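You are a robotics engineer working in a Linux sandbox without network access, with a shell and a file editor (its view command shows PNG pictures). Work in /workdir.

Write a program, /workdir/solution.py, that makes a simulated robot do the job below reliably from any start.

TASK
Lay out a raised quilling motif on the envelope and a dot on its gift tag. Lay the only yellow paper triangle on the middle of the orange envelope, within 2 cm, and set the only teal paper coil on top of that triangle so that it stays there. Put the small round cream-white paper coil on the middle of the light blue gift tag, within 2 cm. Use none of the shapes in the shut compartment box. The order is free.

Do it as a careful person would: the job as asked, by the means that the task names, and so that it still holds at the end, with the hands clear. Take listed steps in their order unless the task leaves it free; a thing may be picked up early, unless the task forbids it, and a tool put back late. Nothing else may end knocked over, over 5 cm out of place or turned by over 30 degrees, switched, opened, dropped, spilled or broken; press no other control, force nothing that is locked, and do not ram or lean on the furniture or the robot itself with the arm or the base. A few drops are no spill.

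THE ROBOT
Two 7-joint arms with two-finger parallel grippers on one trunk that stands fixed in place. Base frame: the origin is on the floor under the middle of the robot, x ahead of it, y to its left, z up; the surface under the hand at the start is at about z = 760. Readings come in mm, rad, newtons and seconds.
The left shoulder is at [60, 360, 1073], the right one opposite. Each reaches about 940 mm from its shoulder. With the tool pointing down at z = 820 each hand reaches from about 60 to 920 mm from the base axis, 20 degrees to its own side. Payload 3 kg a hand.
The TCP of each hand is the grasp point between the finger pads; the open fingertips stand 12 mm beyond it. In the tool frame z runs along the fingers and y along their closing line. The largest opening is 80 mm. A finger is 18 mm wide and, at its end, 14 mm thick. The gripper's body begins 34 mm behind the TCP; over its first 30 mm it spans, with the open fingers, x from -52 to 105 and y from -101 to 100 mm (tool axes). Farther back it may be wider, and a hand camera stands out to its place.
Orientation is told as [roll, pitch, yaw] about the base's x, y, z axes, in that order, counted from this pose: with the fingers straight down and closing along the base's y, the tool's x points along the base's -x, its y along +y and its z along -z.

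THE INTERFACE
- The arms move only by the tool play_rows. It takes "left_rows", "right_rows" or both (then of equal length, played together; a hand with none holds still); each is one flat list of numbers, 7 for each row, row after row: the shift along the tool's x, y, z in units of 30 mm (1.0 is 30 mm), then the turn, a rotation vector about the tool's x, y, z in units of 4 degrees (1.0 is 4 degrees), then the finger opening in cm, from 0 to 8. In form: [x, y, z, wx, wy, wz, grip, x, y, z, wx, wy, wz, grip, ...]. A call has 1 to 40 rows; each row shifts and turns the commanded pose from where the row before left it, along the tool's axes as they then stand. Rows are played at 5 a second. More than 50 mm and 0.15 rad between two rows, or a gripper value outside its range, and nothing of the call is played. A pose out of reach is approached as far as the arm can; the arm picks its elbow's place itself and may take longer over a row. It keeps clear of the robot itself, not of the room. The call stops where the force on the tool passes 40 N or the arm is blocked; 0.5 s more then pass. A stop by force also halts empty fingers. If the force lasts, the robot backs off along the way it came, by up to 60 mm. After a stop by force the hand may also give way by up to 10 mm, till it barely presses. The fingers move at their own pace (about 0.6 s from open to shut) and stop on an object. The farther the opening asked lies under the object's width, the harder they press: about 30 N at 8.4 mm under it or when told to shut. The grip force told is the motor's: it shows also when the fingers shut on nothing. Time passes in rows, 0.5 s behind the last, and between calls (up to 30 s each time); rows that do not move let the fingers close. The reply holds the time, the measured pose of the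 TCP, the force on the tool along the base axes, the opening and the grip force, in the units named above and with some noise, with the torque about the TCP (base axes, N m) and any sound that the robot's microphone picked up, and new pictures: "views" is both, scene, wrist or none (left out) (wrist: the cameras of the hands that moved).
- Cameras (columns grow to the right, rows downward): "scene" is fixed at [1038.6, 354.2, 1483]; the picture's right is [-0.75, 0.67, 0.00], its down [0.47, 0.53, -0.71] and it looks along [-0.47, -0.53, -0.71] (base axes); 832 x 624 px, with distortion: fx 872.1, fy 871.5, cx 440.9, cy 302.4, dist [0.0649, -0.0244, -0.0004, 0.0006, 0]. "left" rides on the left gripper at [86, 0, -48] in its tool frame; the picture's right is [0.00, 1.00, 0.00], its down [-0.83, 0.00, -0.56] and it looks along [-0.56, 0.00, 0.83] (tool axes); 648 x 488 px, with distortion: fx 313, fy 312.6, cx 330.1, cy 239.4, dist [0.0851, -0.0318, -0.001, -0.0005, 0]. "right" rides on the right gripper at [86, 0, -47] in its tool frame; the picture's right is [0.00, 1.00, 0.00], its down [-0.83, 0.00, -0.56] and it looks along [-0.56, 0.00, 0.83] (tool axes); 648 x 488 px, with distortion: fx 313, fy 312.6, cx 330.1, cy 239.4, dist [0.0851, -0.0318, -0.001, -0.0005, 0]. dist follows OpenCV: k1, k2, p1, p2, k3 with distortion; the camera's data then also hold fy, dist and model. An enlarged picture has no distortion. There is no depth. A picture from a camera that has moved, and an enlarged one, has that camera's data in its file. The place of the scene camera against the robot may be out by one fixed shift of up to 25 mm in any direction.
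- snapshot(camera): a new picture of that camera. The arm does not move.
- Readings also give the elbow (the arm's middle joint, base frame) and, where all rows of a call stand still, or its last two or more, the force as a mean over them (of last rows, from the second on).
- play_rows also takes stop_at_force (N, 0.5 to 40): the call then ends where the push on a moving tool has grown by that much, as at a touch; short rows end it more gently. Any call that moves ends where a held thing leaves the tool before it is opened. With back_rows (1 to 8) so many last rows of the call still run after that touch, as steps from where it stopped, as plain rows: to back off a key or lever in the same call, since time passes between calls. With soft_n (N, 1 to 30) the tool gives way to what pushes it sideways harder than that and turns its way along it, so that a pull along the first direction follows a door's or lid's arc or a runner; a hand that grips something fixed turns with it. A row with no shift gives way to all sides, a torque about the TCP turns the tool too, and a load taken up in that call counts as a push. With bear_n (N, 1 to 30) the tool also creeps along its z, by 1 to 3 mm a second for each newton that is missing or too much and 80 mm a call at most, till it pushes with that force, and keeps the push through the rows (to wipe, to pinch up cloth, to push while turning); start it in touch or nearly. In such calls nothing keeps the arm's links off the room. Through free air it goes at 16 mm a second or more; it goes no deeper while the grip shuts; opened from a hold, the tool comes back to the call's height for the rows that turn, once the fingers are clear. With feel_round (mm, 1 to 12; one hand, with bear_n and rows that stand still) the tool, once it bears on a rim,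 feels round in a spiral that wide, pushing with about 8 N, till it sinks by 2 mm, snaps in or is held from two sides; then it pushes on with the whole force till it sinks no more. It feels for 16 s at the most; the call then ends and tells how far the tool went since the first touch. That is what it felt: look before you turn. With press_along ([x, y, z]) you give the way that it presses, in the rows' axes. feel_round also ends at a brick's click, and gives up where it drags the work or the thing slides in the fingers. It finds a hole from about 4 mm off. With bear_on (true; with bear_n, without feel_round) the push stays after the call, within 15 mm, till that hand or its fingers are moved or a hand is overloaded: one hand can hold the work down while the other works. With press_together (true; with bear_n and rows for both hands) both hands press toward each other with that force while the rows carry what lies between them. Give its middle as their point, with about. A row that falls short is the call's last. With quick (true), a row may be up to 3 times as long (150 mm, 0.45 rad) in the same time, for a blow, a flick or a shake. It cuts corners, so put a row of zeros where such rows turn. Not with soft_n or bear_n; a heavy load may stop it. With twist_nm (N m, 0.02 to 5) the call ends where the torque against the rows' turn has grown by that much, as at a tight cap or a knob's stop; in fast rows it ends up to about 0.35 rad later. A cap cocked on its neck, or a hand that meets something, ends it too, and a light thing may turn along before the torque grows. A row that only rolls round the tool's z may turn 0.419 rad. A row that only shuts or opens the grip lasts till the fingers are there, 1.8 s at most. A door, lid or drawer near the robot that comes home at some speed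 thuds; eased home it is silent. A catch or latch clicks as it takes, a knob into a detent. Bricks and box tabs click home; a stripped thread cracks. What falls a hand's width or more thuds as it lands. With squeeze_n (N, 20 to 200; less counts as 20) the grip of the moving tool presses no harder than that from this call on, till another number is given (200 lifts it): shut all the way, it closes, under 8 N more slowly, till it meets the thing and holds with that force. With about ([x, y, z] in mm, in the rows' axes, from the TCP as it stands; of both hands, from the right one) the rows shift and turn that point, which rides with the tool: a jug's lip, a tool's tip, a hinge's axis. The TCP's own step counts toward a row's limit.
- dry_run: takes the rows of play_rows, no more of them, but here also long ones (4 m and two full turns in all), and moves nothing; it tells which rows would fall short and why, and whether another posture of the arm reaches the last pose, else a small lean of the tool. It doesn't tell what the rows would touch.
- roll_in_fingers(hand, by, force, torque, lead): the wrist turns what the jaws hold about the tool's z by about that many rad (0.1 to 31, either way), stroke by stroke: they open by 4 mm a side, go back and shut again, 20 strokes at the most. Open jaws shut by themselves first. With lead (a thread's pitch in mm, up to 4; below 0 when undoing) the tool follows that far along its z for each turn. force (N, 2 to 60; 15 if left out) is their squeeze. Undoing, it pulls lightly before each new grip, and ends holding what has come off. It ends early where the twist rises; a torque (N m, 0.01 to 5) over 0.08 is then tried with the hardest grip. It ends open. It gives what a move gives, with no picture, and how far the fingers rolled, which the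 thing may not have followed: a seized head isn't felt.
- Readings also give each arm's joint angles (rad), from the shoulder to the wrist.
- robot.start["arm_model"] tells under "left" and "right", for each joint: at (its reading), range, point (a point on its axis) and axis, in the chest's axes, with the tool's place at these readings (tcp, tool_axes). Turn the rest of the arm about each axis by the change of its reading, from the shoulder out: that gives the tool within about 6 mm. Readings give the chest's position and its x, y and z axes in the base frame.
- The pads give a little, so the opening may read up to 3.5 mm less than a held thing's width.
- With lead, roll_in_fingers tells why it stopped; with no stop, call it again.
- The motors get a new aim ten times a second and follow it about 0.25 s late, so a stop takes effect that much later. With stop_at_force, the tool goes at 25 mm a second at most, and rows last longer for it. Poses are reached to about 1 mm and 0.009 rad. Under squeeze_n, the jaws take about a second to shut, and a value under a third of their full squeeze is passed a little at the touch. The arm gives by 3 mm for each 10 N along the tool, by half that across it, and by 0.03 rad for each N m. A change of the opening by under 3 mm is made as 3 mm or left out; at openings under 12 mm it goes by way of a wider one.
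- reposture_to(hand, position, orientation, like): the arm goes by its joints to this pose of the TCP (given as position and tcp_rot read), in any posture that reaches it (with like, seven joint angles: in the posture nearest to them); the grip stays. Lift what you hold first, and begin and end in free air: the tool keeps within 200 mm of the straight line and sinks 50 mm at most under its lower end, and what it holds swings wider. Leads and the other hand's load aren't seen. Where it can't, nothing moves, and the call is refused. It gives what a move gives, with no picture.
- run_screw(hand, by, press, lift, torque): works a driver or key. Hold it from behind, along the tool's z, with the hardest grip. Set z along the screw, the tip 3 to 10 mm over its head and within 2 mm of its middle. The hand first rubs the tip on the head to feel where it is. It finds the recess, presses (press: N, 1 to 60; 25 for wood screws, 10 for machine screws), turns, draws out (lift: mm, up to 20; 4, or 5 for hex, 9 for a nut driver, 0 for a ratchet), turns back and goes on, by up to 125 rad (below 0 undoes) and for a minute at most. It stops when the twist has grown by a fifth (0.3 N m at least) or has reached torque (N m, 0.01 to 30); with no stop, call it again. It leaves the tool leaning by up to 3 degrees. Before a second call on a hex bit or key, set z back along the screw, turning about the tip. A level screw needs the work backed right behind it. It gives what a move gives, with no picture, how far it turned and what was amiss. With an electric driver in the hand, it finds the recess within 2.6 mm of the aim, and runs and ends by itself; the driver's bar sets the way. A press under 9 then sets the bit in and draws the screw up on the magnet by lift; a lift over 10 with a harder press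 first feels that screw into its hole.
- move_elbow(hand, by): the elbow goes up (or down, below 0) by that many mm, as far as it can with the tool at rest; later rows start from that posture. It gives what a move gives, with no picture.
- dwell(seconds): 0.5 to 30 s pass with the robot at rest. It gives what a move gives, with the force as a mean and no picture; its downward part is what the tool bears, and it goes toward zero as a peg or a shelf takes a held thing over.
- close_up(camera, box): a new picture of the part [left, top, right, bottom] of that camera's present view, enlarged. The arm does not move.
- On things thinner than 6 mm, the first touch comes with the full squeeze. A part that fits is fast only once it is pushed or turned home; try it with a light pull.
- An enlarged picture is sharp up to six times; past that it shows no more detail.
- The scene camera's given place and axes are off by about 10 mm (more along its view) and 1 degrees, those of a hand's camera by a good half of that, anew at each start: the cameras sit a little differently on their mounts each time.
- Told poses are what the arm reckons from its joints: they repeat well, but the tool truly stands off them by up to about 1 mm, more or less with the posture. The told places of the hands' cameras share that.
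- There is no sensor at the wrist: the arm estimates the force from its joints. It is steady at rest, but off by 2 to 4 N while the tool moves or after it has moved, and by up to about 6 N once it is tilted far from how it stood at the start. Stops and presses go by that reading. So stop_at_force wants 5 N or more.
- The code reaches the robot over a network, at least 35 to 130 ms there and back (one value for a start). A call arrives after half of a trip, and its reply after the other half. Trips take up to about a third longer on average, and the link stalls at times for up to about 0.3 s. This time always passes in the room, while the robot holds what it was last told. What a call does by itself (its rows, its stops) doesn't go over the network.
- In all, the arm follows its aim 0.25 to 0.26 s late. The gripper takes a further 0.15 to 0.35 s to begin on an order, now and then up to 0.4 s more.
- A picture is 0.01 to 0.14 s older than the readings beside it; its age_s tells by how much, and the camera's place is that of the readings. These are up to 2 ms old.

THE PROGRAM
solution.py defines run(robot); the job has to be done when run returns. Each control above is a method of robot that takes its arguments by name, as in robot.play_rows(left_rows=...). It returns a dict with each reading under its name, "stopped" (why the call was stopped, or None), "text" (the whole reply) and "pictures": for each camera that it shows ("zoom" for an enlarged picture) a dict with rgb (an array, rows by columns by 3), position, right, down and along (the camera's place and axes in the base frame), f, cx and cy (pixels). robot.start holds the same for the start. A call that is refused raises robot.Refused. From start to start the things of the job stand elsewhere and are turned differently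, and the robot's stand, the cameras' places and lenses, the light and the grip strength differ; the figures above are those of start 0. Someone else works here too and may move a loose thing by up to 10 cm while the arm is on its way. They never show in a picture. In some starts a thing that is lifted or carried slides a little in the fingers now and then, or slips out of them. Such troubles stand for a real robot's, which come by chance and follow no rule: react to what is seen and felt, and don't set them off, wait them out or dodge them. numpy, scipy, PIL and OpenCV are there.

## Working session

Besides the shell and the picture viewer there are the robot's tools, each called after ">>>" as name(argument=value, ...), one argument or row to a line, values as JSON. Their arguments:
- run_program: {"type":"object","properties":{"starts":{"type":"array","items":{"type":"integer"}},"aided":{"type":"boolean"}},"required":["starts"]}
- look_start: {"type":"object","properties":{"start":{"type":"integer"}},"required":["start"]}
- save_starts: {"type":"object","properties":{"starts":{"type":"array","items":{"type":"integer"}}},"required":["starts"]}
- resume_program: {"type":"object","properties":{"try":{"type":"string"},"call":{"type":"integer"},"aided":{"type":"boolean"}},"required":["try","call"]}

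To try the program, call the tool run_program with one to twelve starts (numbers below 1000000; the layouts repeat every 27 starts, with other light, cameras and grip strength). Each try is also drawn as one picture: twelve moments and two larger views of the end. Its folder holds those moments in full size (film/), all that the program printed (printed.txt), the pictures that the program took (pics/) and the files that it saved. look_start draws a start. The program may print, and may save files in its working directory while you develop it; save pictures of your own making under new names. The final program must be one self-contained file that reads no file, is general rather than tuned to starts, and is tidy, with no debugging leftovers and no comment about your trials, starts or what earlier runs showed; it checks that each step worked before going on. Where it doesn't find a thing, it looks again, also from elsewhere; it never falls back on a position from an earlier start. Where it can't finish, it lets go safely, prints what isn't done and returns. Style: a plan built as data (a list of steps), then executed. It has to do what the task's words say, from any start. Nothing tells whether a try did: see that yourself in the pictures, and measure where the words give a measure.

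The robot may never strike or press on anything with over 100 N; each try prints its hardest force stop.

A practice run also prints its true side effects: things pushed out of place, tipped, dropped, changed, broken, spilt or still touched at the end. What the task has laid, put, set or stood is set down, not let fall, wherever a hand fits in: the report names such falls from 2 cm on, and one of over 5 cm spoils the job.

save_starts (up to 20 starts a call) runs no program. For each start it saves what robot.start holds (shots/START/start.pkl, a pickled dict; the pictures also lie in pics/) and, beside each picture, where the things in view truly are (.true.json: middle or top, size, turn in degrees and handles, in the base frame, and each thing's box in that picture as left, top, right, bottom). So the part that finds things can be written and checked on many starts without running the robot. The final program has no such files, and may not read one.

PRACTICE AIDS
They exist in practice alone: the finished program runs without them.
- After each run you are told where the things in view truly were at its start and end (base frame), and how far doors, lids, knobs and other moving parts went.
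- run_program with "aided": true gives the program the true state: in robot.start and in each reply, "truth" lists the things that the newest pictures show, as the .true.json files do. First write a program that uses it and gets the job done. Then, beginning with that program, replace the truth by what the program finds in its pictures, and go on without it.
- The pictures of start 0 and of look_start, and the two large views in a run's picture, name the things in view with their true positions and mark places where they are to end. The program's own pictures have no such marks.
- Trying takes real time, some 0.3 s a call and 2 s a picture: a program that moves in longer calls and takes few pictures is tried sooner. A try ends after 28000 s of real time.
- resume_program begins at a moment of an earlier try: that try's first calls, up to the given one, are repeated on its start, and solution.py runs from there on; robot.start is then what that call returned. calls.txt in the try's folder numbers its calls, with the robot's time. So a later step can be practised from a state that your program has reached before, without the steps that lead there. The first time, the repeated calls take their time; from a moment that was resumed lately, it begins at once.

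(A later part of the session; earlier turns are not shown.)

```bash
cd /workdir && grep -m1 -B12 -A14 'RAISED.*slipped' runs/015_start135/log.txt | cut -c1-190; echo; awk '/real job/{f=1} f' runs/015_start144/log.txt | grep -v rough | sed -n '8,50p' | cut -c1-150
```

```text
    #27 snapshot left
choose_grip [view teal coil S([640.8 157. ],760.0) []] => [0.10 0]
    #28 left [660.7 157.7 835.6] yaw -0.00 w 20.0 0.0 F [-0.4  0.3 -0.7]  t 53.1
    #29 left [641.  156.7 812.1] yaw 0.10 w 20.0 0.1 F [-1.1  1.   0.3]  t 54.5
    #30 close_up left
examine [view teal coil [640.8 157. ] 24 0.27] => S([641. 157.],760.0)
    #31 left [640.6 156.8 779.8] yaw 0.10 w 20.0 0.1 F [-0.3  1.3  0.2]  t 56.9
    #32 left [640.6 156.8 772.1] yaw 0.10 w 20.0 0.1 F [-1.3  1.1  1.3] stopped in row 21 (left hand): F changed by as much as  t 61.5
    #33 left [640.8 156.9 773.3] yaw 0.10 w 20.0 0.1 F [-1.3  1.4  0.9]  t 62.7
    #34 left [640.8 156.9 773.3] yaw 0.10 w 7.0 28.2 F [-1.3  1.3  0.9]  t 65.1
    #35 left [640.6 156.9 806.9] yaw 0.10 w 4.3 2.7 F [-1.4  0.4 -1. ] stopped in row 7 (left hand): the held thing left the tool; the commanded p t 67.2
      * teal [641.0, 157.0, 763.0] -> [400.0, 155.0, 764.0] yaw -178.0 tilt 85
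pick [ left teal coil S([640.8 157. ],760.0) []] RAISED Setback('the teal coil slipped out of the fingers')
    #36 left [675.4 156.8 835.1] yaw 0.00 w 4.9 0.2 F [-2.1  0.7  0.2]  t 68.5
      * teal [400.0, 155.0, 764.0] -> [337.0, 158.0, 4.0] yaw 3.0 tilt 90
    #37 close_up left
examine [view teal coil [640.6 156.9] 30] => None
    #38 left [660.4 156.8 929.8] yaw 0.00 w 4.9 0.0 F [-0.7 -0.1 -0.3]  t 70.6
    #39 snapshot left
rough_places [view teal coil] => []
    #40 left [ 370.4  199.7 1000.1] yaw 0.00 w 4.9 0.0 F [-1.3  1.1  1.1]  t 74.1
    #41 snapshot left
rough_places [view teal coil] => []
    #42 left [ 600.   199.2 1000.3] yaw 0.00 w 4.9 0.0 F [-1.7  1.1  0.3]  t 77.2
    #43 snapshot left
rough_places [view teal coil] => []
    #44 left [ 560.5   -0.1 1000.2] yaw 0.00 w 4.9 0.1 F [-1.1  1.7  0.4]  t 80.2

    #88 right [ 370.1 -199.7 1000.7] yaw -0.00 w 80.0 0.0 F [ 0.6  0.2 -2. ]  t 172.2
    #89 snapshot right
    #90 right [ 600.  -199.7 1000.2] yaw -0.00 w 80.0 0.2 F [ 0.9  0.2 -0.6]  t 174.9
    #91 snapshot right
fault [ cream coil] => it has not been set down there
    #92 right [536.6  57.5 834.9] yaw -0.00 w 80.0 0.1 F [0.7 1.1 0.7]  t 185.2
    #93 close_up right
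examine [view cream coil [501.9  58.1] 42] => S([516.9  53.5],760.0)
    #94 right [552.1  53.5 835.2] yaw 0.00 w 80.0 0.0 F [2.6 0.3 0. ]  t 186.9
    #95 close_up right
examine [view cream coil [516.9  53.5] 34] => S([516.5  53.6],760.0)
    #96 right [516.8  53.4 811.7] yaw 0.90 w 80.0 0.1 F [ 0.8 -0.4  0.1]  t 190.0
    #97 close_up right
examine [view cream coil [516.9  53.5] 34] => S([520.5  59.3],760.0)
    #98 right [517.3  53.9 811.6] yaw 0.00 w 80.0 0.1 F [ 1.1  0.8 -0.9]  t 193.2
    #99 close_up right
examine [view cream coil [516.9  53.5] 34] => S([512.2  53.7],765.0)
    #100 right [517.1  53.9 811.4] yaw -0.90 w 80.0 0.1 F [ 0.5  0.2 -0.8]  t 196.3
    #101 close_up right
examine [view cream coil [516.9  53.5] 34] => S([507.5  56.7],765.0)
    #102 right [516.4  88.2 884.8] yaw -0.00 w 80.0 0.0 F [ 0.8  0.1 -0.2]  t 199.5
    #103 close_up right
examine [view cream coil [516.9  53.5] 34] => S([516.5  52.9],760.0)
    #104 right [552.3  54.  835.2] yaw -0.00 w 80.0 0.1 F [ 0.1  0.  -0.4]  t 201.5
    #105 close_up right
examine [view cream coil [516.9  53.5] 34] => S([516.9  53.7],760.0)
fit_mount [[view view view view view view] [[516.55 53.62 765.00] [520.51 59.26 765.00] [516.67 53.62 765.00] [509.95 53.02 765.00] [516.55 52.90 765.
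examine [view cream coil [512.7  60.3] 24] => S([512.9  60.5],760.0)
locate [ cream coil [ 695.3 -149.3]] => [right S([512.9  60.5],760.0)]
    #106 right [ 665.2 -149.7  929.7] yaw -0.00 w 80.0 0.1 F [ 1.4 -0.1 -0.5]  t 204.9
    #107 snapshot right
locate [ light blue tag [512.9  60.5]] => [right S([ 692.4 -140.2],760.0)]
    #108 right [533.5  60.2 834.6] yaw -0.00 w 80.0 0.2 F [ 0.1 -0.1 -0.1]  t 208.0
    #109 snapshot right
choose_grip [view cream coil S([512.9  60.5],760.0) []] => [0.05 0]
    #110 right [533.5  60.1 834.8] yaw -0.00 w 20.0 0.0 F [ 0.2 -0.1 -0.2]  t 212.3
    #111 right [512.7  59.9 812. ] yaw 0.05 w 20.0 0.1 F [ 1.  -1.  -0.4]  t 213.7
    #112 close_up right
examine [view cream coil [512.9  60.5] 24 0.27] => S([508.2  60.4],765.0)
pick [ right cream coil S([512.9  60.5],760.0) []] RAISED Setback('the cream coil is no longer where it was')
carry_out [ cream coil []] RAISED Setback('the cream coil is no longer where it was')
fault [ cream coil] => it has not been set down there
    #113 right [548.   59.6 835.5] yaw 0.00 w 20.0 0.1 F [1.2 0.4 0.2]  t 215.4
```

```bash
cd /workdir && cat > dev/grips.py <<'E'
import re,glob,sys
rows=[]
for d in sorted(sum((glob.glob(f'/workdir/runs/{a}_start*') for a in sys.argv[1:]),[])):
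    L=open(d+'/log.txt').read().splitlines(); prev=None; out=[]; name=''
    for l in L:
        if l.startswith('choose_grip'): name=l.split()[2][:4]
        m=re.match(r'\s+#\d+ (\w+) \[(.*?)\] yaw \S+ w (\S+) (\S+) .* t (\S+)$',l)
        if not m: continue
        cur=(m[1],float(m[2].split()[2]),float(m[3]),float(m[4]),float(m[5]))
        if prev and cur[1]<785 and prev[2]-cur[2]>6 and cur[0]==prev[0]: out.append(f'{name}:{cur[0][0]} w{cur[2]} F{cur[3]:.0f} {cur[4]-prev[4]:.1f}s')
        prev=cur
    print(d.split('/')[-1][4:],' | '.join(out[:5]))
E
python3 dev/grips.py 011 013 014 015
```

```text
start1 crea:r w6.3 F28 2.7s | yell:l w11.8 F16 1.9s | teal:l w7.0 F22 1.8s
start12 crea:r w6.4 F5 6.2s | yell:l w12.5 F5 6.2s | teal:l w7.8 F6 6.2s | teal:l w7.8 F4 6.2s
start2 crea:r w6.2 F29 3.4s | yell:l w12.0 F19 2.0s | teal:l w6.9 F24 2.8s
start4 crea:r w6.5 F19 2.1s | yell:l w12.2 F18 1.9s | teal:l w6.8 F22 2.2s
start5 crea:r w6.6 F8 1.6s | yell:l w12.6 F5 6.2s | teal:r w7.8 F5 6.2s | teal:r w7.7 F8 6.2s
start7 crea:r w6.7 F7 6.2s | yell:l w11.9 F21 2.2s | teal:l w7.9 F4 6.2s
start111 crea:r w6.1 F21 3.4s | yell:l w12.0 F18 2.0s | yell:l w12.0 F17 1.8s | teal:l w6.9 F28 2.0s
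start114 crea:r w5.9 F23 2.5s | yell:l w12.0 F17 2.4s | teal:l w6.7 F29 2.2s
start116 crea:r w6.1 F35 2.8s | yell:l w12.0 F16 2.5s | teal:l w7.1 F21 3.1s
start117 crea:r w6.3 F21 3.6s | yell:l w11.9 F18 2.3s | teal:l w7.3 F23 2.0s
start118 crea:r w6.2 F19 2.3s | yell:l w12.0 F17 2.4s | teal:l w7.4 F21 2.2s
start119 crea:r w6.3 F23 2.0s | yell:l w12.0 F19 2.1s | teal:l w6.5 F18 1.8s | teal:l w6.9 F19 1.8s
start121 crea:r w5.9 F23 2.0s | yell:l w11.9 F19 2.3s | teal:l w7.2 F22 2.2s
start122 crea:r w6.1 F30 3.6s | yell:l w12.2 F19 2.0s | teal:r w6.8 F29 2.4s | teal:r w6.8 F24 2.2s
start123 crea:r w6.2 F22 2.0s | yell:l w12.0 F18 2.1s | teal:l w7.0 F20 1.7s
start124 crea:r w6.2 F23 2.6s | yell:l w11.9 F18 2.2s | teal:l w6.5 F28 2.0s
start125 crea:r w5.7 F27 2.3s | yell:l w12.2 F18 2.0s | teal:l w7.1 F22 3.9s | teal:l w7.3 F23 2.0s
start126 crea:r w6.1 F26 2.1s | yell:l w11.9 F17 1.7s | teal:l w6.8 F20 2.1s
start127 crea:r w6.7 F7 6.1s | yell:l w12.5 F4 6.1s | teal:l w7.5 F5 1.6s
start128 crea:r w6.0 F33 2.2s | yell:l w11.8 F18 2.2s | teal:l w7.0 F29 2.3s
start129 crea:r w6.0 F21 2.2s | yell:l w12.0 F16 2.2s | teal:l w7.2 F28 3.1s
start130 crea:r w6.0 F22 2.2s | yell:l w12.0 F19 2.2s | teal:l w7.0 F19 2.0s
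start131 crea:r w6.3 F24 2.0s | yell:l w12.2 F20 2.1s | teal:l w6.9 F20 2.0s
start132 crea:r w5.9 F33 2.2s | yell:l w11.9 F17 2.2s | teal:l w6.6 F34 1.9s
start133 crea:r w6.5 F21 2.0s | yell:l w11.9 F20 2.2s | teal:l w6.8 F19 1.8s
start134 crea:r w6.1 F27 3.2s | yell:l w12.1 F18 2.2s | teal:l w6.7 F20 2.2s
start135 teal:l w7.0 F28 2.4s | crea:r w6.2 F23 2.6s | yell:l w11.9 F17 2.4s | crea:r w6.2 F36 2.6s | yell:l w11.9 F19 2.3s
start138 crea:l w6.0 F19 2.5s | teal:l w7.2 F26 3.2s | yell:l w12.0 F17 2.2s | crea:l w6.0 F33 2.4s | crea:r w6.3 F20 2.5s
start141 crea:r w6.0 F18 2.2s | teal:l w6.9 F23 2.2s | yell:l w12.0 F16 2.2s | crea:r w5.7 F26 2.5s | yell:l w12.0 F18 2.1s
start143 crea:r w6.3 F21 2.3s | yell:r w11.9 F19 1.8s | teal:l w7.1 F20 2.4s | crea:r w6.3 F22 2.3s | yell:r w11.9 F18 2.2s
start144 teal:l w7.0 F28 3.6s | yell:l w12.0 F17 2.4s | crea:l w6.0 F37 2.3s | yell:l w12.0 F17 2.0s | teal:l w6.8 F32 2.2s
start145 teal:l w7.4 F19 2.0s | crea:r w5.9 F20 1.8s | crea:r w5.9 F22 2.0s | yell:l w12.0 F18 1.9s | yell:l w12.0 F18 2.0s
```

```bash
cd /workdir && sed -n 28,40p runs/015_start135/calls.txt | cut -c1-200; cat > solution.py <<'E'
import numpy as np
def run(robot):
    side='left'
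    def go(rows,**k):
        o=robot.play_rows(**{side+'_rows':list(np.ravel(rows).astype(float))},views='none',**k)
        T=o.get('truth'); 
        print(round(rows[0][6]*10,2),'w',o[side+'_gripper_width'],'F',o[side+'_gripper_force'],'t',o['t'],o['stopped'],T and (T[2]['centre'],T[2]['tilt']))
        return o
    for w in (8.6,8.3,8.0,7.8,7.6,7.4,7.2,7.0,6.6):
        go([[0]*6+[w/10]]*4,squeeze_n=20)
        go([[0]*6+[w/10]]*4,squeeze_n=20)
E
```

```text
28 53.1 s play_rows
29 54.5 s play_rows
30 54.5 s close_up
31 56.9 s play_rows
32 61.5 s play_rows
33 62.7 s play_rows
34 65.1 s play_rows
35 67.2 s play_rows
36 68.5 s play_rows
37 68.7 s close_up
38 70.6 s play_rows
39 70.7 s snapshot
40 74.1 s play_rows
```

>>> resume_program(
  try="015_start135",
  call=33,
)

```text
start 135: the program ran to its end; ended at 88 s after 18 calls; force stops 0; side effects: teal coil is still touched; picture: runs/016_start135/film.png
truly, at the start (base frame, mm): quilled triangle middle [614.0, 137.0, 762.0], turned -5.0 degrees; gift envelope middle [750.0, 0.0, 760.0], turned -91.0 degrees; quilled coil middle [641.0, 157.0, 762.0], turned -110.0 degrees; quilled coil middle [570.0, -100.0, 762.0], turned -90.0 degrees; gift tag middle [803.0, -181.0, 760.0], turned 131.0 degrees; quilled triangle middle [721.0, 143.0, 762.0], turned -90.0 degrees; orange envelope end middle [751.0, 74.0, 760.0], turned to 0.1 degrees (shut 0.0, open 70.0); craft glue nozzle middle [693.0, -22.0, 772.0], turned -20.0 degrees; craft glue bottle middle [678.0, -65.0, 772.0], turned -20.0 degrees; craft glue tip cap middle [720.0, -300.0, 767.0], turned -90.0 degrees; tweezer leg middle [714.0, 394.0, 765.0], turned to -0.0 degrees (shut 0.0, open 6.0); quilled triangle middle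 [823.0, 46.0, 762.0], turned -90.0 degrees; quilled triangle middle [803.0, 16.0, 762.0], turned -90.0 degrees; craft tweezers middle [720.0, 394.0, 765.0], turned -78.0 degrees; orange envelope flap middle [749.0, -84.0, 760.0], turned to -0.0 degrees (shut 0.0, open 178.0); quilled triangle middle [844.0, 28.0, 762.0], turned -90.0 degrees
truly, at the end (base frame, mm): quilled triangle middle [614.0, 137.0, 762.0], turned -5.0 degrees; gift envelope middle [750.0, 0.0, 760.0], turned -91.0 degrees; quilled coil middle [641.0, 157.0, 763.0], turned -110.0 degrees; quilled coil middle [570.0, -100.0, 762.0], turned -90.0 degrees; gift tag middle [803.0, -181.0, 760.0], turned 131.0 degrees; quilled triangle middle [721.0, 143.0, 762.0], turned -90.0 degrees; orange envelope end middle [751.0, 74.0, 760.0], turned to 0.1 degrees (shut 0.0, open 70.0); craft glue nozzle middle [693.0, -22.0, 772.0], turned -20.0 degrees; quilled triangle middle [823.0, 46.0, 762.0], turned -90.0 degrees; quilled triangle middle [803.0, 16.0, 762.0], turned -90.0 degrees; craft glue bottle middle [678.0, -65.0, 772.0], turned -20.0 degrees; quilled triangle middle [844.0, 28.0, 762.0], turned -90.0 degrees; tweezer leg middle [714.0, 394.0, 765.0], turned to -0.0 degrees (shut 0.0, open 6.0); orange envelope end middle [749.0, -74.0, 761.0], turned to -0.6 degrees (shut 0.0, open 70.0); quilled triangle middle [853.0, 5.0, 762.0], turned -90.0 degrees; craft tweezers middle [720.0, 394.0, 765.0], turned -78.0 degrees
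truly, parts that move: orange envelope end turns from 0 (shut) to 70 (open) degrees: 0.1 at the start, -0.6 to 0.1 on the way, 0.1 at the end; tweezer leg turns from 0 (shut) to 6 (open) degrees: -0 at the start, -0 to -0 on the way, -0 at the end; orange envelope flap turns from 0 (shut) to 178 (open) degrees: -0 at the start, -0 to -0 on the way, -0 at the end; orange envelope end turns from 0 (shut) to 70 (open) degrees: 0.1 at the start, 0.1 to 0.1 on the way, 0.1 at the end; green envelope end turns from 0 (shut) to 70 (open) degrees: 0.1 at the start, 0.1 to 0.1 on the way, 0.1 at the end; orange envelope end turns from 0 (shut) to 70 (open) degrees: -0.6 at the start, -0.6 to -0.6 on the way, -0.6 at the end
8.6 w 8.1 F 0.6 t 64.7 None None
8.6 w 8.1 F 0.2 t 66.0 None None
8.3 w 8.1 F 0.3 t 67.4 None None
8.3 w 8.1 F 0.0 t 68.7 None None
8.0 w 8.1 F 0.2 t 70.1 None None
8.0 w 8.1 F 0.0 t 71.5 None None
7.8 w 8.1 F 0.4 t 72.8 None None
7.8 w 8.1 F 0.0 t 74.2 None None
7.6 w 7.6 F 9.7 t 75.9 None None
7.6 w 7.6 F 10.1 t 77.3 None None
7.4 w 7.6 F 10.1 t 78.7 None None
7.4 w 7.6 F 10.4 t 80.0 None None
7.2 w 7.0 F 42.0 t 80.9 stopped in row 3 (left hand): the held thing left the tool; the commanded pose is now the measured one None
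7.2 w 7.0 F 42.0 t 82.3 None None
7.0 w 7.0 F 42.3 t 83.6 None None
7.0 w 7.0 F 42.1 t 85.0 None None
6.6 w 7.0 F 41.7 t 86.3 None None
6.6 w 7.0 F 41.7 t 87.7 None None
```

```bash
cd /workdir && cat > solution.py <<'E'
import numpy as np
def run(robot):
    side='left'
    def go(w,n=4,**k):
        o=robot.play_rows(**{side+'_rows':([0.]*6+[w/10])*n},views='none',**k)
        return o[side+'_gripper_width'],o[side+'_gripper_force'],o['t']
    for w in (9.0,8.6,8.3,8.0,7.8,7.6,7.3,7.0):
        out=[]
        for _ in range(4):
            a=go(14,squeeze_n=20); b=go(w,squeeze_n=20); out.append(f'({a[0]}) {b[0]} F{b[1]} {b[2]-a[2]:.1f}s')
        print(w,' | '.join(out))
    go(20)
E
```

```text
(no output)
```

>>> resume_program(
  try="015_start135",
  call=33,
)

```text
start 135: the program ran to its end; ended at 181 s after 65 calls; force stops 0; side effects: none; picture: runs/017_start135/film.png
truly, at the start (base frame, mm): quilled triangle middle [614.0, 137.0, 762.0], turned -5.0 degrees; gift envelope middle [750.0, 0.0, 760.0], turned -91.0 degrees; quilled coil middle [641.0, 157.0, 762.0], turned -110.0 degrees; quilled coil middle [570.0, -100.0, 762.0], turned -90.0 degrees; gift tag middle [803.0, -181.0, 760.0], turned 131.0 degrees; quilled triangle middle [721.0, 143.0, 762.0], turned -90.0 degrees; orange envelope end middle [751.0, 74.0, 760.0], turned to 0.1 degrees (shut 0.0, open 70.0); craft glue nozzle middle [693.0, -22.0, 772.0], turned -20.0 degrees; craft glue bottle middle [678.0, -65.0, 772.0], turned -20.0 degrees; craft glue tip cap middle [720.0, -300.0, 767.0], turned -90.0 degrees; tweezer leg middle [714.0, 394.0, 765.0], turned to -0.0 degrees (shut 0.0, open 6.0); quilled triangle middle [823.0, 46.0, 762.0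], turned -90.0 degrees; quilled triangle middle [803.0, 16.0, 762.0], turned -90.0 degrees; craft tweezers middle [720.0, 394.0, 765.0], turned -78.0 degrees; orange envelope flap middle [749.0, -84.0, 760.0], turned to -0.0 degrees (shut 0.0, open 178.0); quilled triangle middle [844.0, 28.0, 762.0], turned -90.0 degrees
truly, at the end (base frame, mm): quilled triangle middle [614.0, 137.0, 762.0], turned -5.0 degrees; gift envelope middle [750.0, 0.0, 760.0], turned -91.0 degrees; quilled coil middle [641.0, 157.0, 762.0], turned -111.0 degrees; quilled coil middle [570.0, -100.0, 762.0], turned -90.0 degrees; gift tag middle [803.0, -181.0, 760.0], turned 131.0 degrees; quilled triangle middle [721.0, 143.0, 762.0], turned -90.0 degrees; orange envelope end middle [751.0, 74.0, 760.0], turned to 0.1 degrees (shut 0.0, open 70.0); craft glue nozzle middle [693.0, -22.0, 772.0], turned -20.0 degrees; quilled triangle middle [823.0, 46.0, 762.0], turned -90.0 degrees; quilled triangle middle [803.0, 16.0, 762.0], turned -90.0 degrees; craft glue bottle middle [678.0, -65.0, 772.0], turned -20.0 degrees; quilled triangle middle [844.0, 28.0, 762.0], turned -90.0 degrees; orange envelope end middle [749.0, -74.0, 761.0], turned to -0.6 degrees (shut 0.0, open 70.0); quilled triangle middle [853.0, 5.0, 762.0], turned -90.0 degrees; orange envelope flap middle [749.0, -84.0, 760.0], turned to -0.0 degrees (shut 0.0, open 178.0); quilled triangle middle [843.0, -24.0, 762.0], turned -90.0 degrees
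truly, parts that move: orange envelope end turns from 0 (shut) to 70 (open) degrees: 0.1 at the start, 0.1 to 0.1 on the way, 0.1 at the end; tweezer leg turns from 0 (shut) to 6 (open) degrees: -0 at the start, -0 to -0 on the way, -0 at the end; orange envelope flap turns from 0 (shut) to 178 (open) degrees: -0 at the start, -0 to -0 on the way, -0 at the end; orange envelope end turns from 0 (shut) to 70 (open) degrees: 0.1 at the start, 0.1 to 0.1 on the way, 0.1 at the end; orange envelope end turns from 0 (shut) to 70 (open) degrees: -0.6 at the start, -0.6 to -0.6 on the way, -0.6 at the end
9.0 (13.0) 8.1 F0.2 1.3s | (14.0) 8.4 F0.1 1.6s | (14.3) 8.4 F0.1 1.8s | (13.5) 9.2 F0.1 1.5s
8.6 (14.0) 10.0 F0.0 1.5s | (14.0) 10.0 F0.1 1.6s | (14.0) 10.0 F0.0 1.6s | (14.0) 10.0 F0.0 1.6s
8.3 (14.0) 8.1 F0.1 2.0s | (14.3) 8.4 F0.1 2.2s | (14.3) 8.6 F0.1 2.3s | (13.8) 9.5 F0.1 1.7s
8.0 (14.3) 8.6 F0.1 2.0s | (13.8) 9.5 F0.1 1.5s | (14.3) 8.4 F0.2 2.3s | (13.5) 9.2 F0.1 1.5s
7.8 (14.0) 8.1 F0.1 2.0s | (14.3) 8.4 F0.1 2.1s | (14.3) 8.6 F0.2 2.1s | (13.8) 9.5 F0.0 1.6s
7.6 (14.3) 8.4 F0.1 2.7s | (14.3) 8.1 F2.4 2.1s | (14.0) 8.1 F1.7 2.2s | (14.0) 7.0 F28.7 2.2s
7.3 (14.0) 7.0 F28.5 2.2s | (15.1) 10.0 F0.1 2.3s | (14.0) 7.0 F28.4 2.6s | (14.0) 7.0 F28.7 2.1s
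7.0 (15.1) 11.1 F0.3 3.5s | (14.0) 8.4 F0.0 1.8s | (14.6) 8.6 F0.1 2.3s | (13.5) 10.8 F0.7 2.7s
```

```bash
cd /workdir && cat > solution.py <<'E'
import numpy as np
def run(robot):
    side='left'
    def go(w,n=4,**k):
        o=robot.play_rows(**{side+'_rows':([0.]*6+[w/10])*n},views='none',**k)
        return o[side+'_gripper_width'],o[side+'_gripper_force'],o['t'],'!' if o['stopped'] else ''
    for sq in (200,20):
      for w in (9.0,8.3,8.0,7.7,7.4,7.0):
        out=[]
        for _ in range(3):
            a=go(18,8,squeeze_n=sq); b=go(w,1,squeeze_n=sq); c=go(w,10); out.append(f'({a[0]}) {b[0]} F{b[1]} {b[2]-a[2]:.1f}s{b[3]} > {c[0]} F{c[1]}{c[3]}')
        print(sq,w,' | '.join(out))
    go(20)
E
```

```text
(no output)
```

>>> resume_program(
  try="015_start135",
  call=33,
)

```text
start 135: the program ran to its end; ended at 297 s after 109 calls; force stops 0; side effects: none; picture: runs/018_start135/film.png
truly, at the start (base frame, mm): quilled triangle middle [614.0, 137.0, 762.0], turned -5.0 degrees; gift envelope middle [750.0, 0.0, 760.0], turned -91.0 degrees; quilled coil middle [641.0, 157.0, 762.0], turned -110.0 degrees; quilled coil middle [570.0, -100.0, 762.0], turned -90.0 degrees; gift tag middle [803.0, -181.0, 760.0], turned 131.0 degrees; quilled triangle middle [721.0, 143.0, 762.0], turned -90.0 degrees; orange envelope end middle [751.0, 74.0, 760.0], turned to 0.1 degrees (shut 0.0, open 70.0); craft glue nozzle middle [693.0, -22.0, 772.0], turned -20.0 degrees; craft glue bottle middle [678.0, -65.0, 772.0], turned -20.0 degrees; craft glue tip cap middle [720.0, -300.0, 767.0], turned -90.0 degrees; tweezer leg middle [714.0, 394.0, 765.0], turned to -0.0 degrees (shut 0.0, open 6.0); quilled triangle middle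 [823.0, 46.0, 762.0], turned -90.0 degrees; quilled triangle middle [803.0, 16.0, 762.0], turned -90.0 degrees; craft tweezers middle [720.0, 394.0, 765.0], turned -78.0 degrees; orange envelope flap middle [749.0, -84.0, 760.0], turned to -0.0 degrees (shut 0.0, open 178.0); quilled triangle middle [844.0, 28.0, 762.0], turned -90.0 degrees
truly, at the end (base frame, mm): quilled triangle middle [614.0, 137.0, 762.0], turned -5.0 degrees; gift envelope middle [750.0, 0.0, 760.0], turned -91.0 degrees; quilled coil middle [641.0, 157.0, 762.0], turned -113.0 degrees; quilled coil middle [570.0, -100.0, 762.0], turned -90.0 degrees; gift tag middle [803.0, -181.0, 760.0], turned 131.0 degrees; quilled triangle middle [721.0, 143.0, 762.0], turned -90.0 degrees; orange envelope end middle [751.0, 74.0, 760.0], turned to 0.1 degrees (shut 0.0, open 70.0); craft glue nozzle middle [693.0, -22.0, 772.0], turned -20.0 degrees; quilled triangle middle [823.0, 46.0, 762.0], turned -90.0 degrees; quilled triangle middle [803.0, 16.0, 762.0], turned -90.0 degrees; craft glue bottle middle [678.0, -65.0, 772.0], turned -20.0 degrees; quilled triangle middle [844.0, 28.0, 762.0], turned -90.0 degrees; orange envelope end middle [749.0, -74.0, 761.0], turned to -0.6 degrees (shut 0.0, open 70.0); quilled triangle middle [853.0, 5.0, 762.0], turned -90.0 degrees; orange envelope flap middle [749.0, -84.0, 760.0], turned to -0.0 degrees (shut 0.0, open 178.0); quilled triangle middle [843.0, -24.0, 762.0], turned -90.0 degrees
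truly, parts that move: orange envelope end turns from 0 (shut) to 70 (open) degrees: 0.1 at the start, 0.1 to 0.1 on the way, 0.1 at the end; tweezer leg turns from 0 (shut) to 6 (open) degrees: -0 at the start, -0 to -0 on the way, -0 at the end; orange envelope flap turns from 0 (shut) to 178 (open) degrees: -0 at the start, -0 to -0 on the way, -0 at the end; orange envelope end turns from 0 (shut) to 70 (open) degrees: 0.1 at the start, 0.1 to 0.1 on the way, 0.1 at the end; orange envelope end turns from 0 (shut) to 70 (open) degrees: -0.6 at the start, -0.6 to -0.6 on the way, -0.6 at the end
200 9.0 (17.0) 8.1 F0.2 1.1s > 8.1 F0.3 | (18.1) 8.4 F0.0 1.1s > 8.4 F0.1 | (18.4) 8.4 F0.1 1.0s > 8.4 F0.1
200 8.3 (17.6) 9.2 F0.0 1.0s > 9.2 F0.1 | (18.1) 8.1 F0.0 1.0s > 8.1 F0.1 | (18.1) 8.4 F0.1 1.1s > 8.4 F0.1
200 8.0 (18.4) 8.6 F0.1 1.0s > 8.6 F0.1 | (17.8) 8.1 F2.0 1.0s > 8.1 F2.4 | (18.1) 8.1 F0.2 1.1s > 8.1 F0.3
200 7.7 (18.1) 8.1 F0.2 0.9s > 8.1 F0.2 | (18.1) 8.4 F0.1 1.0s > 8.4 F0.0 | (18.4) 7.8 F3.5 1.2s > 7.8 F4.5
200 7.4 (17.8) 7.3 F30.2 2.0s > 7.0 F28.9 | (18.1) 7.0 F27.9 0.9s > 7.0 F28.6 | (18.1) 8.1 F0.0 1.7s > 6.8 F26.7
200 7.0 (17.8) 8.1 F1.6 2.0s > 7.0 F29.9! | (17.8) 6.8 F27.9 1.2s > 6.8 F27.5 | (17.8) 8.1 F1.6 2.0s > 6.8 F27.3!
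20 9.0 (17.8) 9.7 F0.1 1.6s > 9.7 F0.0 | (17.6) 9.2 F0.1 1.2s > 9.2 F0.0 | (18.1) 8.4 F0.1 1.3s > 8.4 F0.0
20 8.3 (18.4) 9.5 F0.1 1.9s > 9.5 F0.1 | (18.4) 13.5 F0.0 2.1s > 8.9 F0.0 | (17.8) 9.7 F0.1 1.3s > 9.7 F0.2
20 8.0 (17.8) 9.7 F0.2 1.2s > 9.7 F0.0 | (17.8) 9.5 F0.1 1.4s > 9.5 F0.0 | (17.6) 8.9 F0.1 1.5s > 8.9 F0.1
20 7.7 (18.1) 11.3 F0.1 2.2s > 8.1 F1.7 | (18.1) 8.1 F0.6 2.2s > 8.1 F0.1 | (18.1) 8.6 F0.1 1.4s > 8.6 F0.0
20 7.4 (17.6) 6.8 F29.0 1.2s > 6.8 F27.7 | (17.8) 7.0 F27.4 1.3s > 7.8 F4.1 | (17.8) 7.0 F30.4 2.7s! > 7.0 F29.3
20 7.0 (17.6) 7.0 F32.5 2.6s! > 6.8 F28.9 | (17.8) 9.2 F0.0 2.7s > 8.4 F0.0 | (17.6) 9.2 F0.0 1.1s > 8.1 F0.7
```

```bash
cd /workdir && cat > dev/bench.py <<'E'
import numpy as np
def run(robot):
    S=robot.start
    side=min(('left','right'),key=lambda s:S[s+'_position'][2])
    def go(w,rows,**k):
        o=robot.play_rows(**{side+'_rows':[float(v) for r in rows for v in (*r,0,0,0,w/10)]},views='none',**k)
        return o
    st=lambda o:(o[side+'_gripper_width'],o[side+'_gripper_force'],o['t'],(o['stopped'] or '')[:50])
    Z=[(0,0,0)]
    W=WIDTH; ask=W-0.2
    for i in range(25):
        go(W+5,Z*2,squeeze_n=200); o=go(ask,Z*6); print('ask %.2f'%ask,st(o))
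        F=o[side+'_gripper_force']
        if LO<=F<=HI: break
        ask+= 0.15 if F>HI else -0.05
    o=go(ask,[(0,0,-6.8/30)]*5+Z*2); print('lift',st(o))
    if not o['stopped']:
        o=go(ask,[(-0.4,-0.2,0)]*12+Z*2); print('carry',st(o))
    if not o['stopped']:
        o=go(ask,Z*20); print('hold',st(o))
    o=go(ask,Z*10); print('end',st(o))
E
(cat dev/bench.py; echo 'WIDTH,LO,HI=8,2,12') > solution.py
```

```text
(no output)
```

>>> resume_program(
  try="015_start135",
  call=33,
)

```text
start 135: the program ran to its end; ended at 93 s after 12 calls; force stops 0; side effects: teal coil is still touched; picture: runs/019_start135/film.png
truly, at the start (base frame, mm): quilled triangle middle [614.0, 137.0, 762.0], turned -5.0 degrees; gift envelope middle [750.0, 0.0, 760.0], turned -91.0 degrees; quilled coil middle [641.0, 157.0, 762.0], turned -110.0 degrees; quilled coil middle [570.0, -100.0, 762.0], turned -90.0 degrees; gift tag middle [803.0, -181.0, 760.0], turned 131.0 degrees; quilled triangle middle [721.0, 143.0, 762.0], turned -90.0 degrees; orange envelope end middle [751.0, 74.0, 760.0], turned to 0.1 degrees (shut 0.0, open 70.0); craft glue nozzle middle [693.0, -22.0, 772.0], turned -20.0 degrees; craft glue bottle middle [678.0, -65.0, 772.0], turned -20.0 degrees; craft glue tip cap middle [720.0, -300.0, 767.0], turned -90.0 degrees; tweezer leg middle [714.0, 394.0, 765.0], turned to -0.0 degrees (shut 0.0, open 6.0); quilled triangle middle [823.0, 46.0, 762.0], turned -90.0 degrees; quilled triangle middle [803.0, 16.0, 762.0], turned -90.0 degrees; craft tweezers middle [720.0, 394.0, 765.0], turned -78.0 degrees; orange envelope flap middle [749.0, -84.0, 760.0], turned to -0.0 degrees (shut 0.0, open 178.0); quilled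 triangle middle [844.0, 28.0, 762.0], turned -90.0 degrees
truly, at the end (base frame, mm): quilled triangle middle [614.0, 137.0, 762.0], turned -5.0 degrees; gift envelope middle [750.0, 0.0, 760.0], turned -91.0 degrees; quilled coil middle [791.0, 100.0, 797.0], turned -109.0 degrees; quilled coil middle [570.0, -100.0, 762.0], turned -90.0 degrees; gift tag middle [803.0, -181.0, 760.0], turned 131.0 degrees; orange envelope end middle [751.0, 74.0, 760.0], turned to 0.1 degrees (shut 0.0, open 70.0); quilled triangle middle [823.0, 46.0, 762.0], turned -90.0 degrees; quilled triangle middle [721.0, 143.0, 762.0], turned -90.0 degrees; quilled triangle middle [803.0, 16.0, 762.0], turned -90.0 degrees; quilled triangle middle [844.0, 28.0, 762.0], turned -90.0 degrees; quilled triangle middle [853.0, 5.0, 762.0], turned -90.0 degrees; quilled triangle middle [843.0, -24.0, 762.0], turned -90.0 degrees; craft glue nozzle middle [693.0, -22.0, 772.0], turned -20.0 degrees; quilled triangle middle [850.0, -50.0, 763.0], turned -90.0 degrees; orange envelope end middle [749.0, -74.0, 761.0], turned to -0.6 degrees (shut 0.0, open 70.0); orange envelope flap middle [749.0, -84.0, 760.0], turned to -0.0 degrees (shut 0.0, open 178.0)
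truly, parts that move: orange envelope end turns from 0 (shut) to 70 (open) degrees: 0.1 at the start, 0.1 to 0.1 on the way, 0.1 at the end; tweezer leg turns from 0 (shut) to 6 (open) degrees: -0 at the start, -0 to -0 on the way, -0 at the end; orange envelope flap turns from 0 (shut) to 178 (open) degrees: -0 at the start, -0 to -0 on the way, -0 at the end; orange envelope end turns from 0 (shut) to 70 (open) degrees: 0.1 at the start, 0.1 to 0.1 on the way, 0.1 at the end; orange envelope end turns from 0 (shut) to 70 (open) degrees: -0.6 at the start, -0.6 to -0.6 on the way, -0.6 at the end
ask 7.80 (8.1, 0.2, 70.6, '')
ask 7.75 (8.4, 0.1, 74.0, '')
ask 7.70 (8.4, 0.1, 77.3, '')
ask 7.65 (7.8, 3.1, 80.4, '')
lift (7.8, 3.4, 82.3, '')
carry (7.8, 2.9, 85.7, '')
hold (7.8, 3.7, 90.3, '')
end (7.8, 3.2, 92.8, '')
```

```bash
cd /workdir && (cat dev/bench.py; echo 'WIDTH,LO,HI=7.2,20,50') > solution.py
```

```text
(no output)
```

>>> resume_program(
  try="015_start135",
  call=33,
)

```text
start 135: the program ran to its end; ended at 78 s after 6 calls; force stops 0; side effects: none; picture: runs/020_start135/film.png
truly, at the start (base frame, mm): quilled triangle middle [614.0, 137.0, 762.0], turned -5.0 degrees; gift envelope middle [750.0, 0.0, 760.0], turned -91.0 degrees; quilled coil middle [641.0, 157.0, 762.0], turned -110.0 degrees; quilled coil middle [570.0, -100.0, 762.0], turned -90.0 degrees; gift tag middle [803.0, -181.0, 760.0], turned 131.0 degrees; quilled triangle middle [721.0, 143.0, 762.0], turned -90.0 degrees; orange envelope end middle [751.0, 74.0, 760.0], turned to 0.1 degrees (shut 0.0, open 70.0); craft glue nozzle middle [693.0, -22.0, 772.0], turned -20.0 degrees; craft glue bottle middle [678.0, -65.0, 772.0], turned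 -20.0 degrees; craft glue tip cap middle [720.0, -300.0, 767.0], turned -90.0 degrees; tweezer leg middle [714.0, 394.0, 765.0], turned to -0.0 degrees (shut 0.0, open 6.0); quilled triangle middle [823.0, 46.0, 762.0], turned -90.0 degrees; quilled triangle middle [803.0, 16.0, 762.0], turned -90.0 degrees; craft tweezers middle [720.0, 394.0, 765.0], turned -78.0 degrees; orange envelope flap middle [749.0, -84.0, 760.0], turned to -0.0 degrees (shut 0.0, open 178.0); quilled triangle middle [844.0, 28.0, 762.0], turned -90.0 degrees
truly, at the end (base frame, mm): quilled triangle middle [614.0, 137.0, 762.0], turned -5.0 degrees; gift envelope middle [750.0, 0.0, 760.0], turned -91.0 degrees; quilled coil middle [641.0, 157.0, 762.0], turned -110.0 degrees; quilled coil middle [570.0, -100.0, 762.0], turned -90.0 degrees; gift tag middle [803.0, -181.0, 760.0], turned 131.0 degrees; orange envelope end middle [751.0, 74.0, 760.0], turned to 0.1 degrees (shut 0.0, open 70.0); quilled triangle middle [823.0, 46.0, 762.0], turned -90.0 degrees; quilled triangle middle [721.0, 143.0, 762.0], turned -90.0 degrees; quilled triangle middle [803.0, 16.0, 762.0], turned -90.0 degrees; quilled triangle middle [844.0, 28.0, 762.0], turned -90.0 degrees; quilled triangle middle [853.0, 5.0, 762.0], turned -90.0 degrees; quilled triangle middle [843.0, -24.0, 762.0], turned -90.0 degrees; craft glue nozzle middle [693.0, -22.0, 772.0], turned -20.0 degrees; quilled triangle middle [850.0, -50.0, 763.0], turned -90.0 degrees; orange envelope end middle [749.0, -74.0, 761.0], turned to -0.6 degrees (shut 0.0, open 70.0); orange envelope flap middle [749.0, -84.0, 760.0], turned to -0.0 degrees (shut 0.0, open 178.0)
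truly, parts that move: orange envelope end turns from 0 (shut) to 70 (open) degrees: 0.1 at the start, 0.1 to 0.1 on the way, 0.1 at the end; tweezer leg turns from 0 (shut) to 6 (open) degrees: -0 at the start, -0 to -0 on the way, -0 at the end; orange envelope flap turns from 0 (shut) to 178 (open) degrees: -0 at the start, -0 to -0 on the way, -0 at the end; orange envelope end turns from 0 (shut) to 70 (open) degrees: 0.1 at the start, 0.1 to 0.1 on the way, 0.1 at the end; orange envelope end turns from 0 (shut) to 70 (open) degrees: -0.6 at the start, -0.6 to -0.6 on the way, -0.6 at the end
ask 7.00 (7.0, 32.3, 65.4, 'stopped in row 2 (left hand): the held thing left ')
lift (8.1, 0.1, 67.3, '')
carry (8.1, 0.1, 70.7, '')
hold (8.1, 0.2, 75.2, '')
end (8.1, 0.3, 77.8, '')
```

```bash
cd /workdir && sed -i 's/go(W+5,Z\*2/go(14,Z*2/' dev/bench.py && (cat dev/bench.py; echo 'WIDTH,LO,HI=5.2,15,50') > solution.py
```

```text
(no output)
```

>>> resume_program(
  try="015_start135",
  call=33,
)

```text
start 135: the program ran to its end; ended at 79 s after 6 calls; force stops 0; side effects: teal coil is still touched; picture: runs/021_start135/film.png
truly, at the start (base frame, mm): quilled triangle middle [614.0, 137.0, 762.0], turned -5.0 degrees; gift envelope middle [750.0, 0.0, 760.0], turned -91.0 degrees; quilled coil middle [641.0, 157.0, 762.0], turned -110.0 degrees; quilled coil middle [570.0, -100.0, 762.0], turned -90.0 degrees; gift tag middle [803.0, -181.0, 760.0], turned 131.0 degrees; quilled triangle middle [721.0, 143.0, 762.0], turned -90.0 degrees; orange envelope end middle [751.0, 74.0, 760.0], turned to 0.1 degrees (shut 0.0, open 70.0); craft glue nozzle middle [693.0, -22.0, 772.0], turned -20.0 degrees; craft glue bottle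 middle [678.0, -65.0, 772.0], turned -20.0 degrees; craft glue tip cap middle [720.0, -300.0, 767.0], turned -90.0 degrees; tweezer leg middle [714.0, 394.0, 765.0], turned to -0.0 degrees (shut 0.0, open 6.0); quilled triangle middle [823.0, 46.0, 762.0], turned -90.0 degrees; quilled triangle middle [803.0, 16.0, 762.0], turned -90.0 degrees; craft tweezers middle [720.0, 394.0, 765.0], turned -78.0 degrees; orange envelope flap middle [749.0, -84.0, 760.0], turned to -0.0 degrees (shut 0.0, open 178.0); quilled triangle middle [844.0, 28.0, 762.0], turned -90.0 degrees
truly, at the end (base frame, mm): quilled triangle middle [614.0, 137.0, 762.0], turned -5.0 degrees; gift envelope middle [750.0, 0.0, 760.0], turned -91.0 degrees; quilled coil middle [792.0, 99.0, 797.0], turned -110.0 degrees; quilled coil middle [570.0, -100.0, 762.0], turned -90.0 degrees; gift tag middle [803.0, -181.0, 760.0], turned 131.0 degrees; orange envelope end middle [751.0, 74.0, 760.0], turned to 0.1 degrees (shut 0.0, open 70.0); quilled triangle middle [823.0, 46.0, 762.0], turned -90.0 degrees; quilled triangle middle [721.0, 143.0, 762.0], turned -90.0 degrees; quilled triangle middle [803.0, 16.0, 762.0], turned -90.0 degrees; quilled triangle middle [844.0, 28.0, 762.0], turned -90.0 degrees; quilled triangle middle [853.0, 5.0, 762.0], turned -90.0 degrees; quilled triangle middle [843.0, -24.0, 762.0], turned -90.0 degrees; craft glue nozzle middle [693.0, -22.0, 772.0], turned -20.0 degrees; quilled triangle middle [850.0, -50.0, 763.0], turned -90.0 degrees; orange envelope end middle [749.0, -74.0, 761.0], turned to -0.6 degrees (shut 0.0, open 70.0); orange envelope flap middle [749.0, -84.0, 760.0], turned to -0.0 degrees (shut 0.0, open 178.0)
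truly, parts that move: orange envelope end turns from 0 (shut) to 70 (open) degrees: 0.1 at the start, 0.1 to 0.1 on the way, 0.1 at the end; tweezer leg turns from 0 (shut) to 6 (open) degrees: -0 at the start, -0 to -0 on the way, -0 at the end; orange envelope flap turns from 0 (shut) to 178 (open) degrees: -0 at the start, -0 to -0 on the way, -0 at the end; orange envelope end turns from 0 (shut) to 70 (open) degrees: 0.1 at the start, 0.1 to 0.1 on the way, 0.1 at the end; orange envelope end turns from 0 (shut) to 70 (open) degrees: -0.6 at the start, -0.6 to -0.6 on the way, -0.6 at the end
ask 5.00 (7.0, 34.0, 66.2, '')
lift (7.0, 34.7, 68.2, '')
carry (7.0, 34.8, 71.5, '')
hold (7.0, 34.8, 76.1, '')
end (7.0, 34.7, 78.7, '')
```

```bash
cd /workdir && cat > dev/bench.py <<'E'
import numpy as np
def run(robot):
    S=robot.start
    side=min(('left','right'),key=lambda s:S[s+'_position'][2])
    def go(w,rows,**k):
        o=robot.play_rows(**{side+'_rows':[float(v) for r in rows for v in (*r,0,0,0,w/10)]},views='none',**k)
        return o
    st=lambda o:(o[side+'_gripper_width'],o[side+'_gripper_force'],o['t'],(o['stopped'] or '')[:50])
    Z=[(0,0,0)]
    W=WIDTH; ask=W-0.2
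    for cycle in range(8):
        log=[]
        for i in range(25):
            go(14,Z*2,squeeze_n=200); o=go(ask,Z*6)
            F=o[side+'_gripper_force']; log.append(f'{ask:.2f}:{F}')
            if LO<=F<=HI: break
            ask+= 0.15 if F>HI else -0.05
        print(' '.join(log))
        for name,rows in (('lift',[(0,0,-6.8/30)]*5+Z*2),('out',[(0.4,0,0)]*10+Z*2),('back',[(-0.4,0,0)]*10+Z*2),('down',[(0,0,3.4/30)]*10+Z*2)):
            o=go(ask,rows)
            if o['stopped'] or o[side+'_gripper_force']<1:
                print('SLIP',cycle,name,st(o),o[side+'_position']); o=go(ask,Z*10)
                print([(t['centre'],t['tilt']) for t in o['truth'][:4]]); return
E
(cat dev/bench.py; echo 'WIDTH,LO,HI=7.9,2,12') > solution.py
```

```text
(no output)
```

>>> resume_program(
  try="015_start135",
  call=33,
  aided=true,
)

```text
start 135: the program ran to its end; ended at 286 s after 102 calls; force stops 0; side effects: teal coil is still touched; picture: runs/022_start135/film.png
truly, at the start (base frame, mm): quilled triangle middle [614.0, 137.0, 762.0], turned -5.0 degrees; gift envelope middle [750.0, 0.0, 760.0], turned -91.0 degrees; quilled coil middle [641.0, 157.0, 762.0], turned -110.0 degrees; quilled coil middle [570.0, -100.0, 762.0], turned -90.0 degrees; gift tag middle [803.0, -181.0, 760.0], turned 131.0 degrees; quilled triangle middle [721.0, 143.0, 762.0], turned -90.0 degrees; orange envelope end middle [751.0, 74.0, 760.0], turned to 0.1 degrees (shut 0.0, open 70.0); craft glue nozzle middle [693.0, -22.0, 772.0], turned -20.0 degrees; craft glue bottle middle [678.0, -65.0, 772.0], turned -20.0 degrees; craft glue tip cap middle [720.0, -300.0, 767.0], turned -90.0 degrees; tweezer leg middle [714.0, 394.0, 765.0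], turned to -0.0 degrees (shut 0.0, open 6.0); quilled triangle middle [823.0, 46.0, 762.0], turned -90.0 degrees; quilled triangle middle [803.0, 16.0, 762.0], turned -90.0 degrees; craft tweezers middle [720.0, 394.0, 765.0], turned -78.0 degrees; orange envelope flap middle [749.0, -84.0, 760.0], turned to -0.0 degrees (shut 0.0, open 178.0); quilled triangle middle [844.0, 28.0, 762.0], turned -90.0 degrees
truly, at the end (base frame, mm): quilled triangle middle [614.0, 137.0, 762.0], turned -5.0 degrees; gift envelope middle [750.0, 0.0, 760.0], turned -91.0 degrees; quilled coil middle [636.0, 156.0, 763.0], turned -103.0 degrees; quilled coil middle [570.0, -100.0, 762.0], turned -90.0 degrees; gift tag middle [803.0, -181.0, 760.0], turned 131.0 degrees; quilled triangle middle [721.0, 143.0, 762.0], turned -90.0 degrees; orange envelope end middle [751.0, 74.0, 760.0], turned to 0.1 degrees (shut 0.0, open 70.0); craft glue nozzle middle [693.0, -22.0, 772.0], turned -20.0 degrees; quilled triangle middle [823.0, 46.0, 762.0], turned -90.0 degrees; quilled triangle middle [803.0, 16.0, 762.0], turned -90.0 degrees; craft glue bottle middle [678.0, -65.0, 772.0], turned -20.0 degrees; quilled triangle middle [844.0, 28.0, 762.0], turned -90.0 degrees; orange envelope end middle [749.0, -74.0, 761.0], turned to -0.6 degrees (shut 0.0, open 70.0); quilled triangle middle [853.0, 5.0, 762.0], turned -90.0 degrees; orange envelope flap middle [749.0, -84.0, 760.0], turned to -0.0 degrees (shut 0.0, open 178.0); quilled triangle middle [843.0, -24.0, 762.0], turned -90.0 degrees
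truly, parts that move: orange envelope end turns from 0 (shut) to 70 (open) degrees: 0.1 at the start, 0.1 to 0.1 on the way, 0.1 at the end; tweezer leg turns from 0 (shut) to 6 (open) degrees: -0 at the start, -0 to -0 on the way, -0 at the end; orange envelope flap turns from 0 (shut) to 178 (open) degrees: -0 at the start, -0 to -0 on the way, -0 at the end; orange envelope end turns from 0 (shut) to 70 (open) degrees: 0.1 at the start, 0.1 to 0.1 on the way, 0.1 at the end; orange envelope end turns from 0 (shut) to 70 (open) degrees: -0.6 at the start, -0.6 to -0.6 on the way, -0.6 at the end; green envelope end turns from 0 (shut) to 70 (open) degrees: 0.1 at the start, 0.1 to 0.1 on the way, 0.1 at the end
7.70:0.2 7.65:0.1 7.60:0.1 7.55:3.0
7.55:0.1 7.50:4.1
7.50:1.2 7.45:28.2 7.60:28.8 7.75:0.5 7.70:0.0 7.65:0.1 7.60:3.4
7.60:1.4 7.55:28.7 7.70:0.1 7.65:0.1 7.60:0.1 7.55:2.6
7.55:28.7 7.70:0.1 7.65:0.0 7.60:0.2 7.55:4.3
7.55:0.0 7.50:0.1 7.45:5.7
7.45:3.8
7.45:29.0 7.60:1.2 7.55:28.6 7.70:1.3 7.65:0.2 7.60:0.0 7.55:3.9
```

```bash
cd /workdir && (cat dev/bench.py; echo 'WIDTH,LO,HI=5.2,12,60') > solution.py
```

```text
(no output)
```

>>> resume_program(
  try="015_start135",
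  call=33,
  aided=true,
)

```text
start 135: the program ran to its end; ended at 76 s after 6 calls; force stops 0; side effects: teal coil tipped; picture: runs/023_start135/film.png
truly, at the start (base frame, mm): quilled triangle middle [614.0, 137.0, 762.0], turned -5.0 degrees; gift envelope middle [750.0, 0.0, 760.0], turned -91.0 degrees; quilled coil middle [641.0, 157.0, 762.0], turned -110.0 degrees; quilled coil middle [570.0, -100.0, 762.0], turned -90.0 degrees; gift tag middle [803.0, -181.0, 760.0], turned 131.0 degrees; quilled triangle middle [721.0, 143.0, 762.0], turned -90.0 degrees; orange envelope end middle [751.0, 74.0, 760.0], turned to 0.1 degrees (shut 0.0, open 70.0); craft glue nozzle middle [693.0, -22.0, 772.0], turned -20.0 degrees; craft glue bottle middle [678.0, -65.0, 772.0], turned -20.0 degrees; craft glue tip cap middle [720.0, -300.0, 767.0], turned -90.0 degrees; tweezer leg middle [714.0, 394.0, 765.0], turned to -0.0 degrees (shut 0.0, open 6.0); quilled triangle middle [823.0, 46.0, 762.0], turned -90.0 degrees; quilled triangle middle [803.0, 16.0, 762.0], turned -90.0 degrees; craft tweezers middle [720.0, 394.0, 765.0], turned -78.0 degrees; orange envelope flap middle [749.0, -84.0, 760.0], turned to -0.0 degrees (shut 0.0, open 178.0); quilled triangle middle [844.0, 28.0, 762.0], turned -90.0 degrees
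truly, at the end (base frame, mm): quilled triangle middle [614.0, 137.0, 762.0], turned -5.0 degrees; gift envelope middle [750.0, 0.0, 760.0], turned -91.0 degrees; quilled coil middle [548.0, 145.0, 762.0], turned -41.0 degrees; quilled coil middle [570.0, -100.0, 762.0], turned -90.0 degrees; gift tag middle [803.0, -181.0, 760.0], turned 131.0 degrees; quilled triangle middle [721.0, 143.0, 762.0], turned -90.0 degrees; orange envelope end middle [751.0, 74.0, 760.0], turned to 0.1 degrees (shut 0.0, open 70.0); craft glue nozzle middle [693.0, -22.0, 772.0], turned -20.0 degrees; craft glue bottle middle [678.0, -65.0, 772.0], turned -20.0 degrees; quilled triangle middle [803.0, 16.0, 762.0], turned -90.0 degrees; quilled triangle middle [823.0, 46.0, 762.0], turned -90.0 degrees; orange envelope end middle [749.0, -74.0, 761.0], turned to -0.6 degrees (shut 0.0, open 70.0); quilled triangle middle [844.0, 28.0, 762.0], turned -90.0 degrees; orange envelope flap middle [749.0, -84.0, 760.0], turned to -0.0 degrees (shut 0.0, open 178.0); quilled triangle middle [853.0, 5.0, 762.0], turned -90.0 degrees; quilled triangle middle [843.0, -24.0, 762.0], turned -90.0 degrees
truly, parts that move: orange envelope end turns from 0 (shut) to 70 (open) degrees: 0.1 at the start, 0.1 to 0.1 on the way, 0.1 at the end; tweezer leg turns from 0 (shut) to 6 (open) degrees: -0 at the start, -0 to -0 on the way, -0 at the end; orange envelope flap turns from 0 (shut) to 178 (open) degrees: -0 at the start, -0 to -0 on the way, -0 at the end; orange envelope end turns from 0 (shut) to 70 (open) degrees: 0.1 at the start, 0.1 to 0.1 on the way, 0.1 at the end; orange envelope end turns from 0 (shut) to 70 (open) degrees: -0.6 at the start, -0.6 to -0.6 on the way, -0.6 at the end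; green envelope end turns from 0 (shut) to 70 (open) degrees: 0.1 at the start, 0.1 to 0.1 on the way, 0.1 at the end
5.00:34.0
SLIP 0 back (4.1, 0.2, 73.0, 'stopped in row 8 (left hand): the held thing left ') [605.5, 153.8, 807.3]
[([614.0, 137.0, 762.0], 0), ([750.0, 0.0, 760.0], 0), ([548.0, 145.0, 762.0], 180), ([570.0, -100.0, 762.0], 0)]
```

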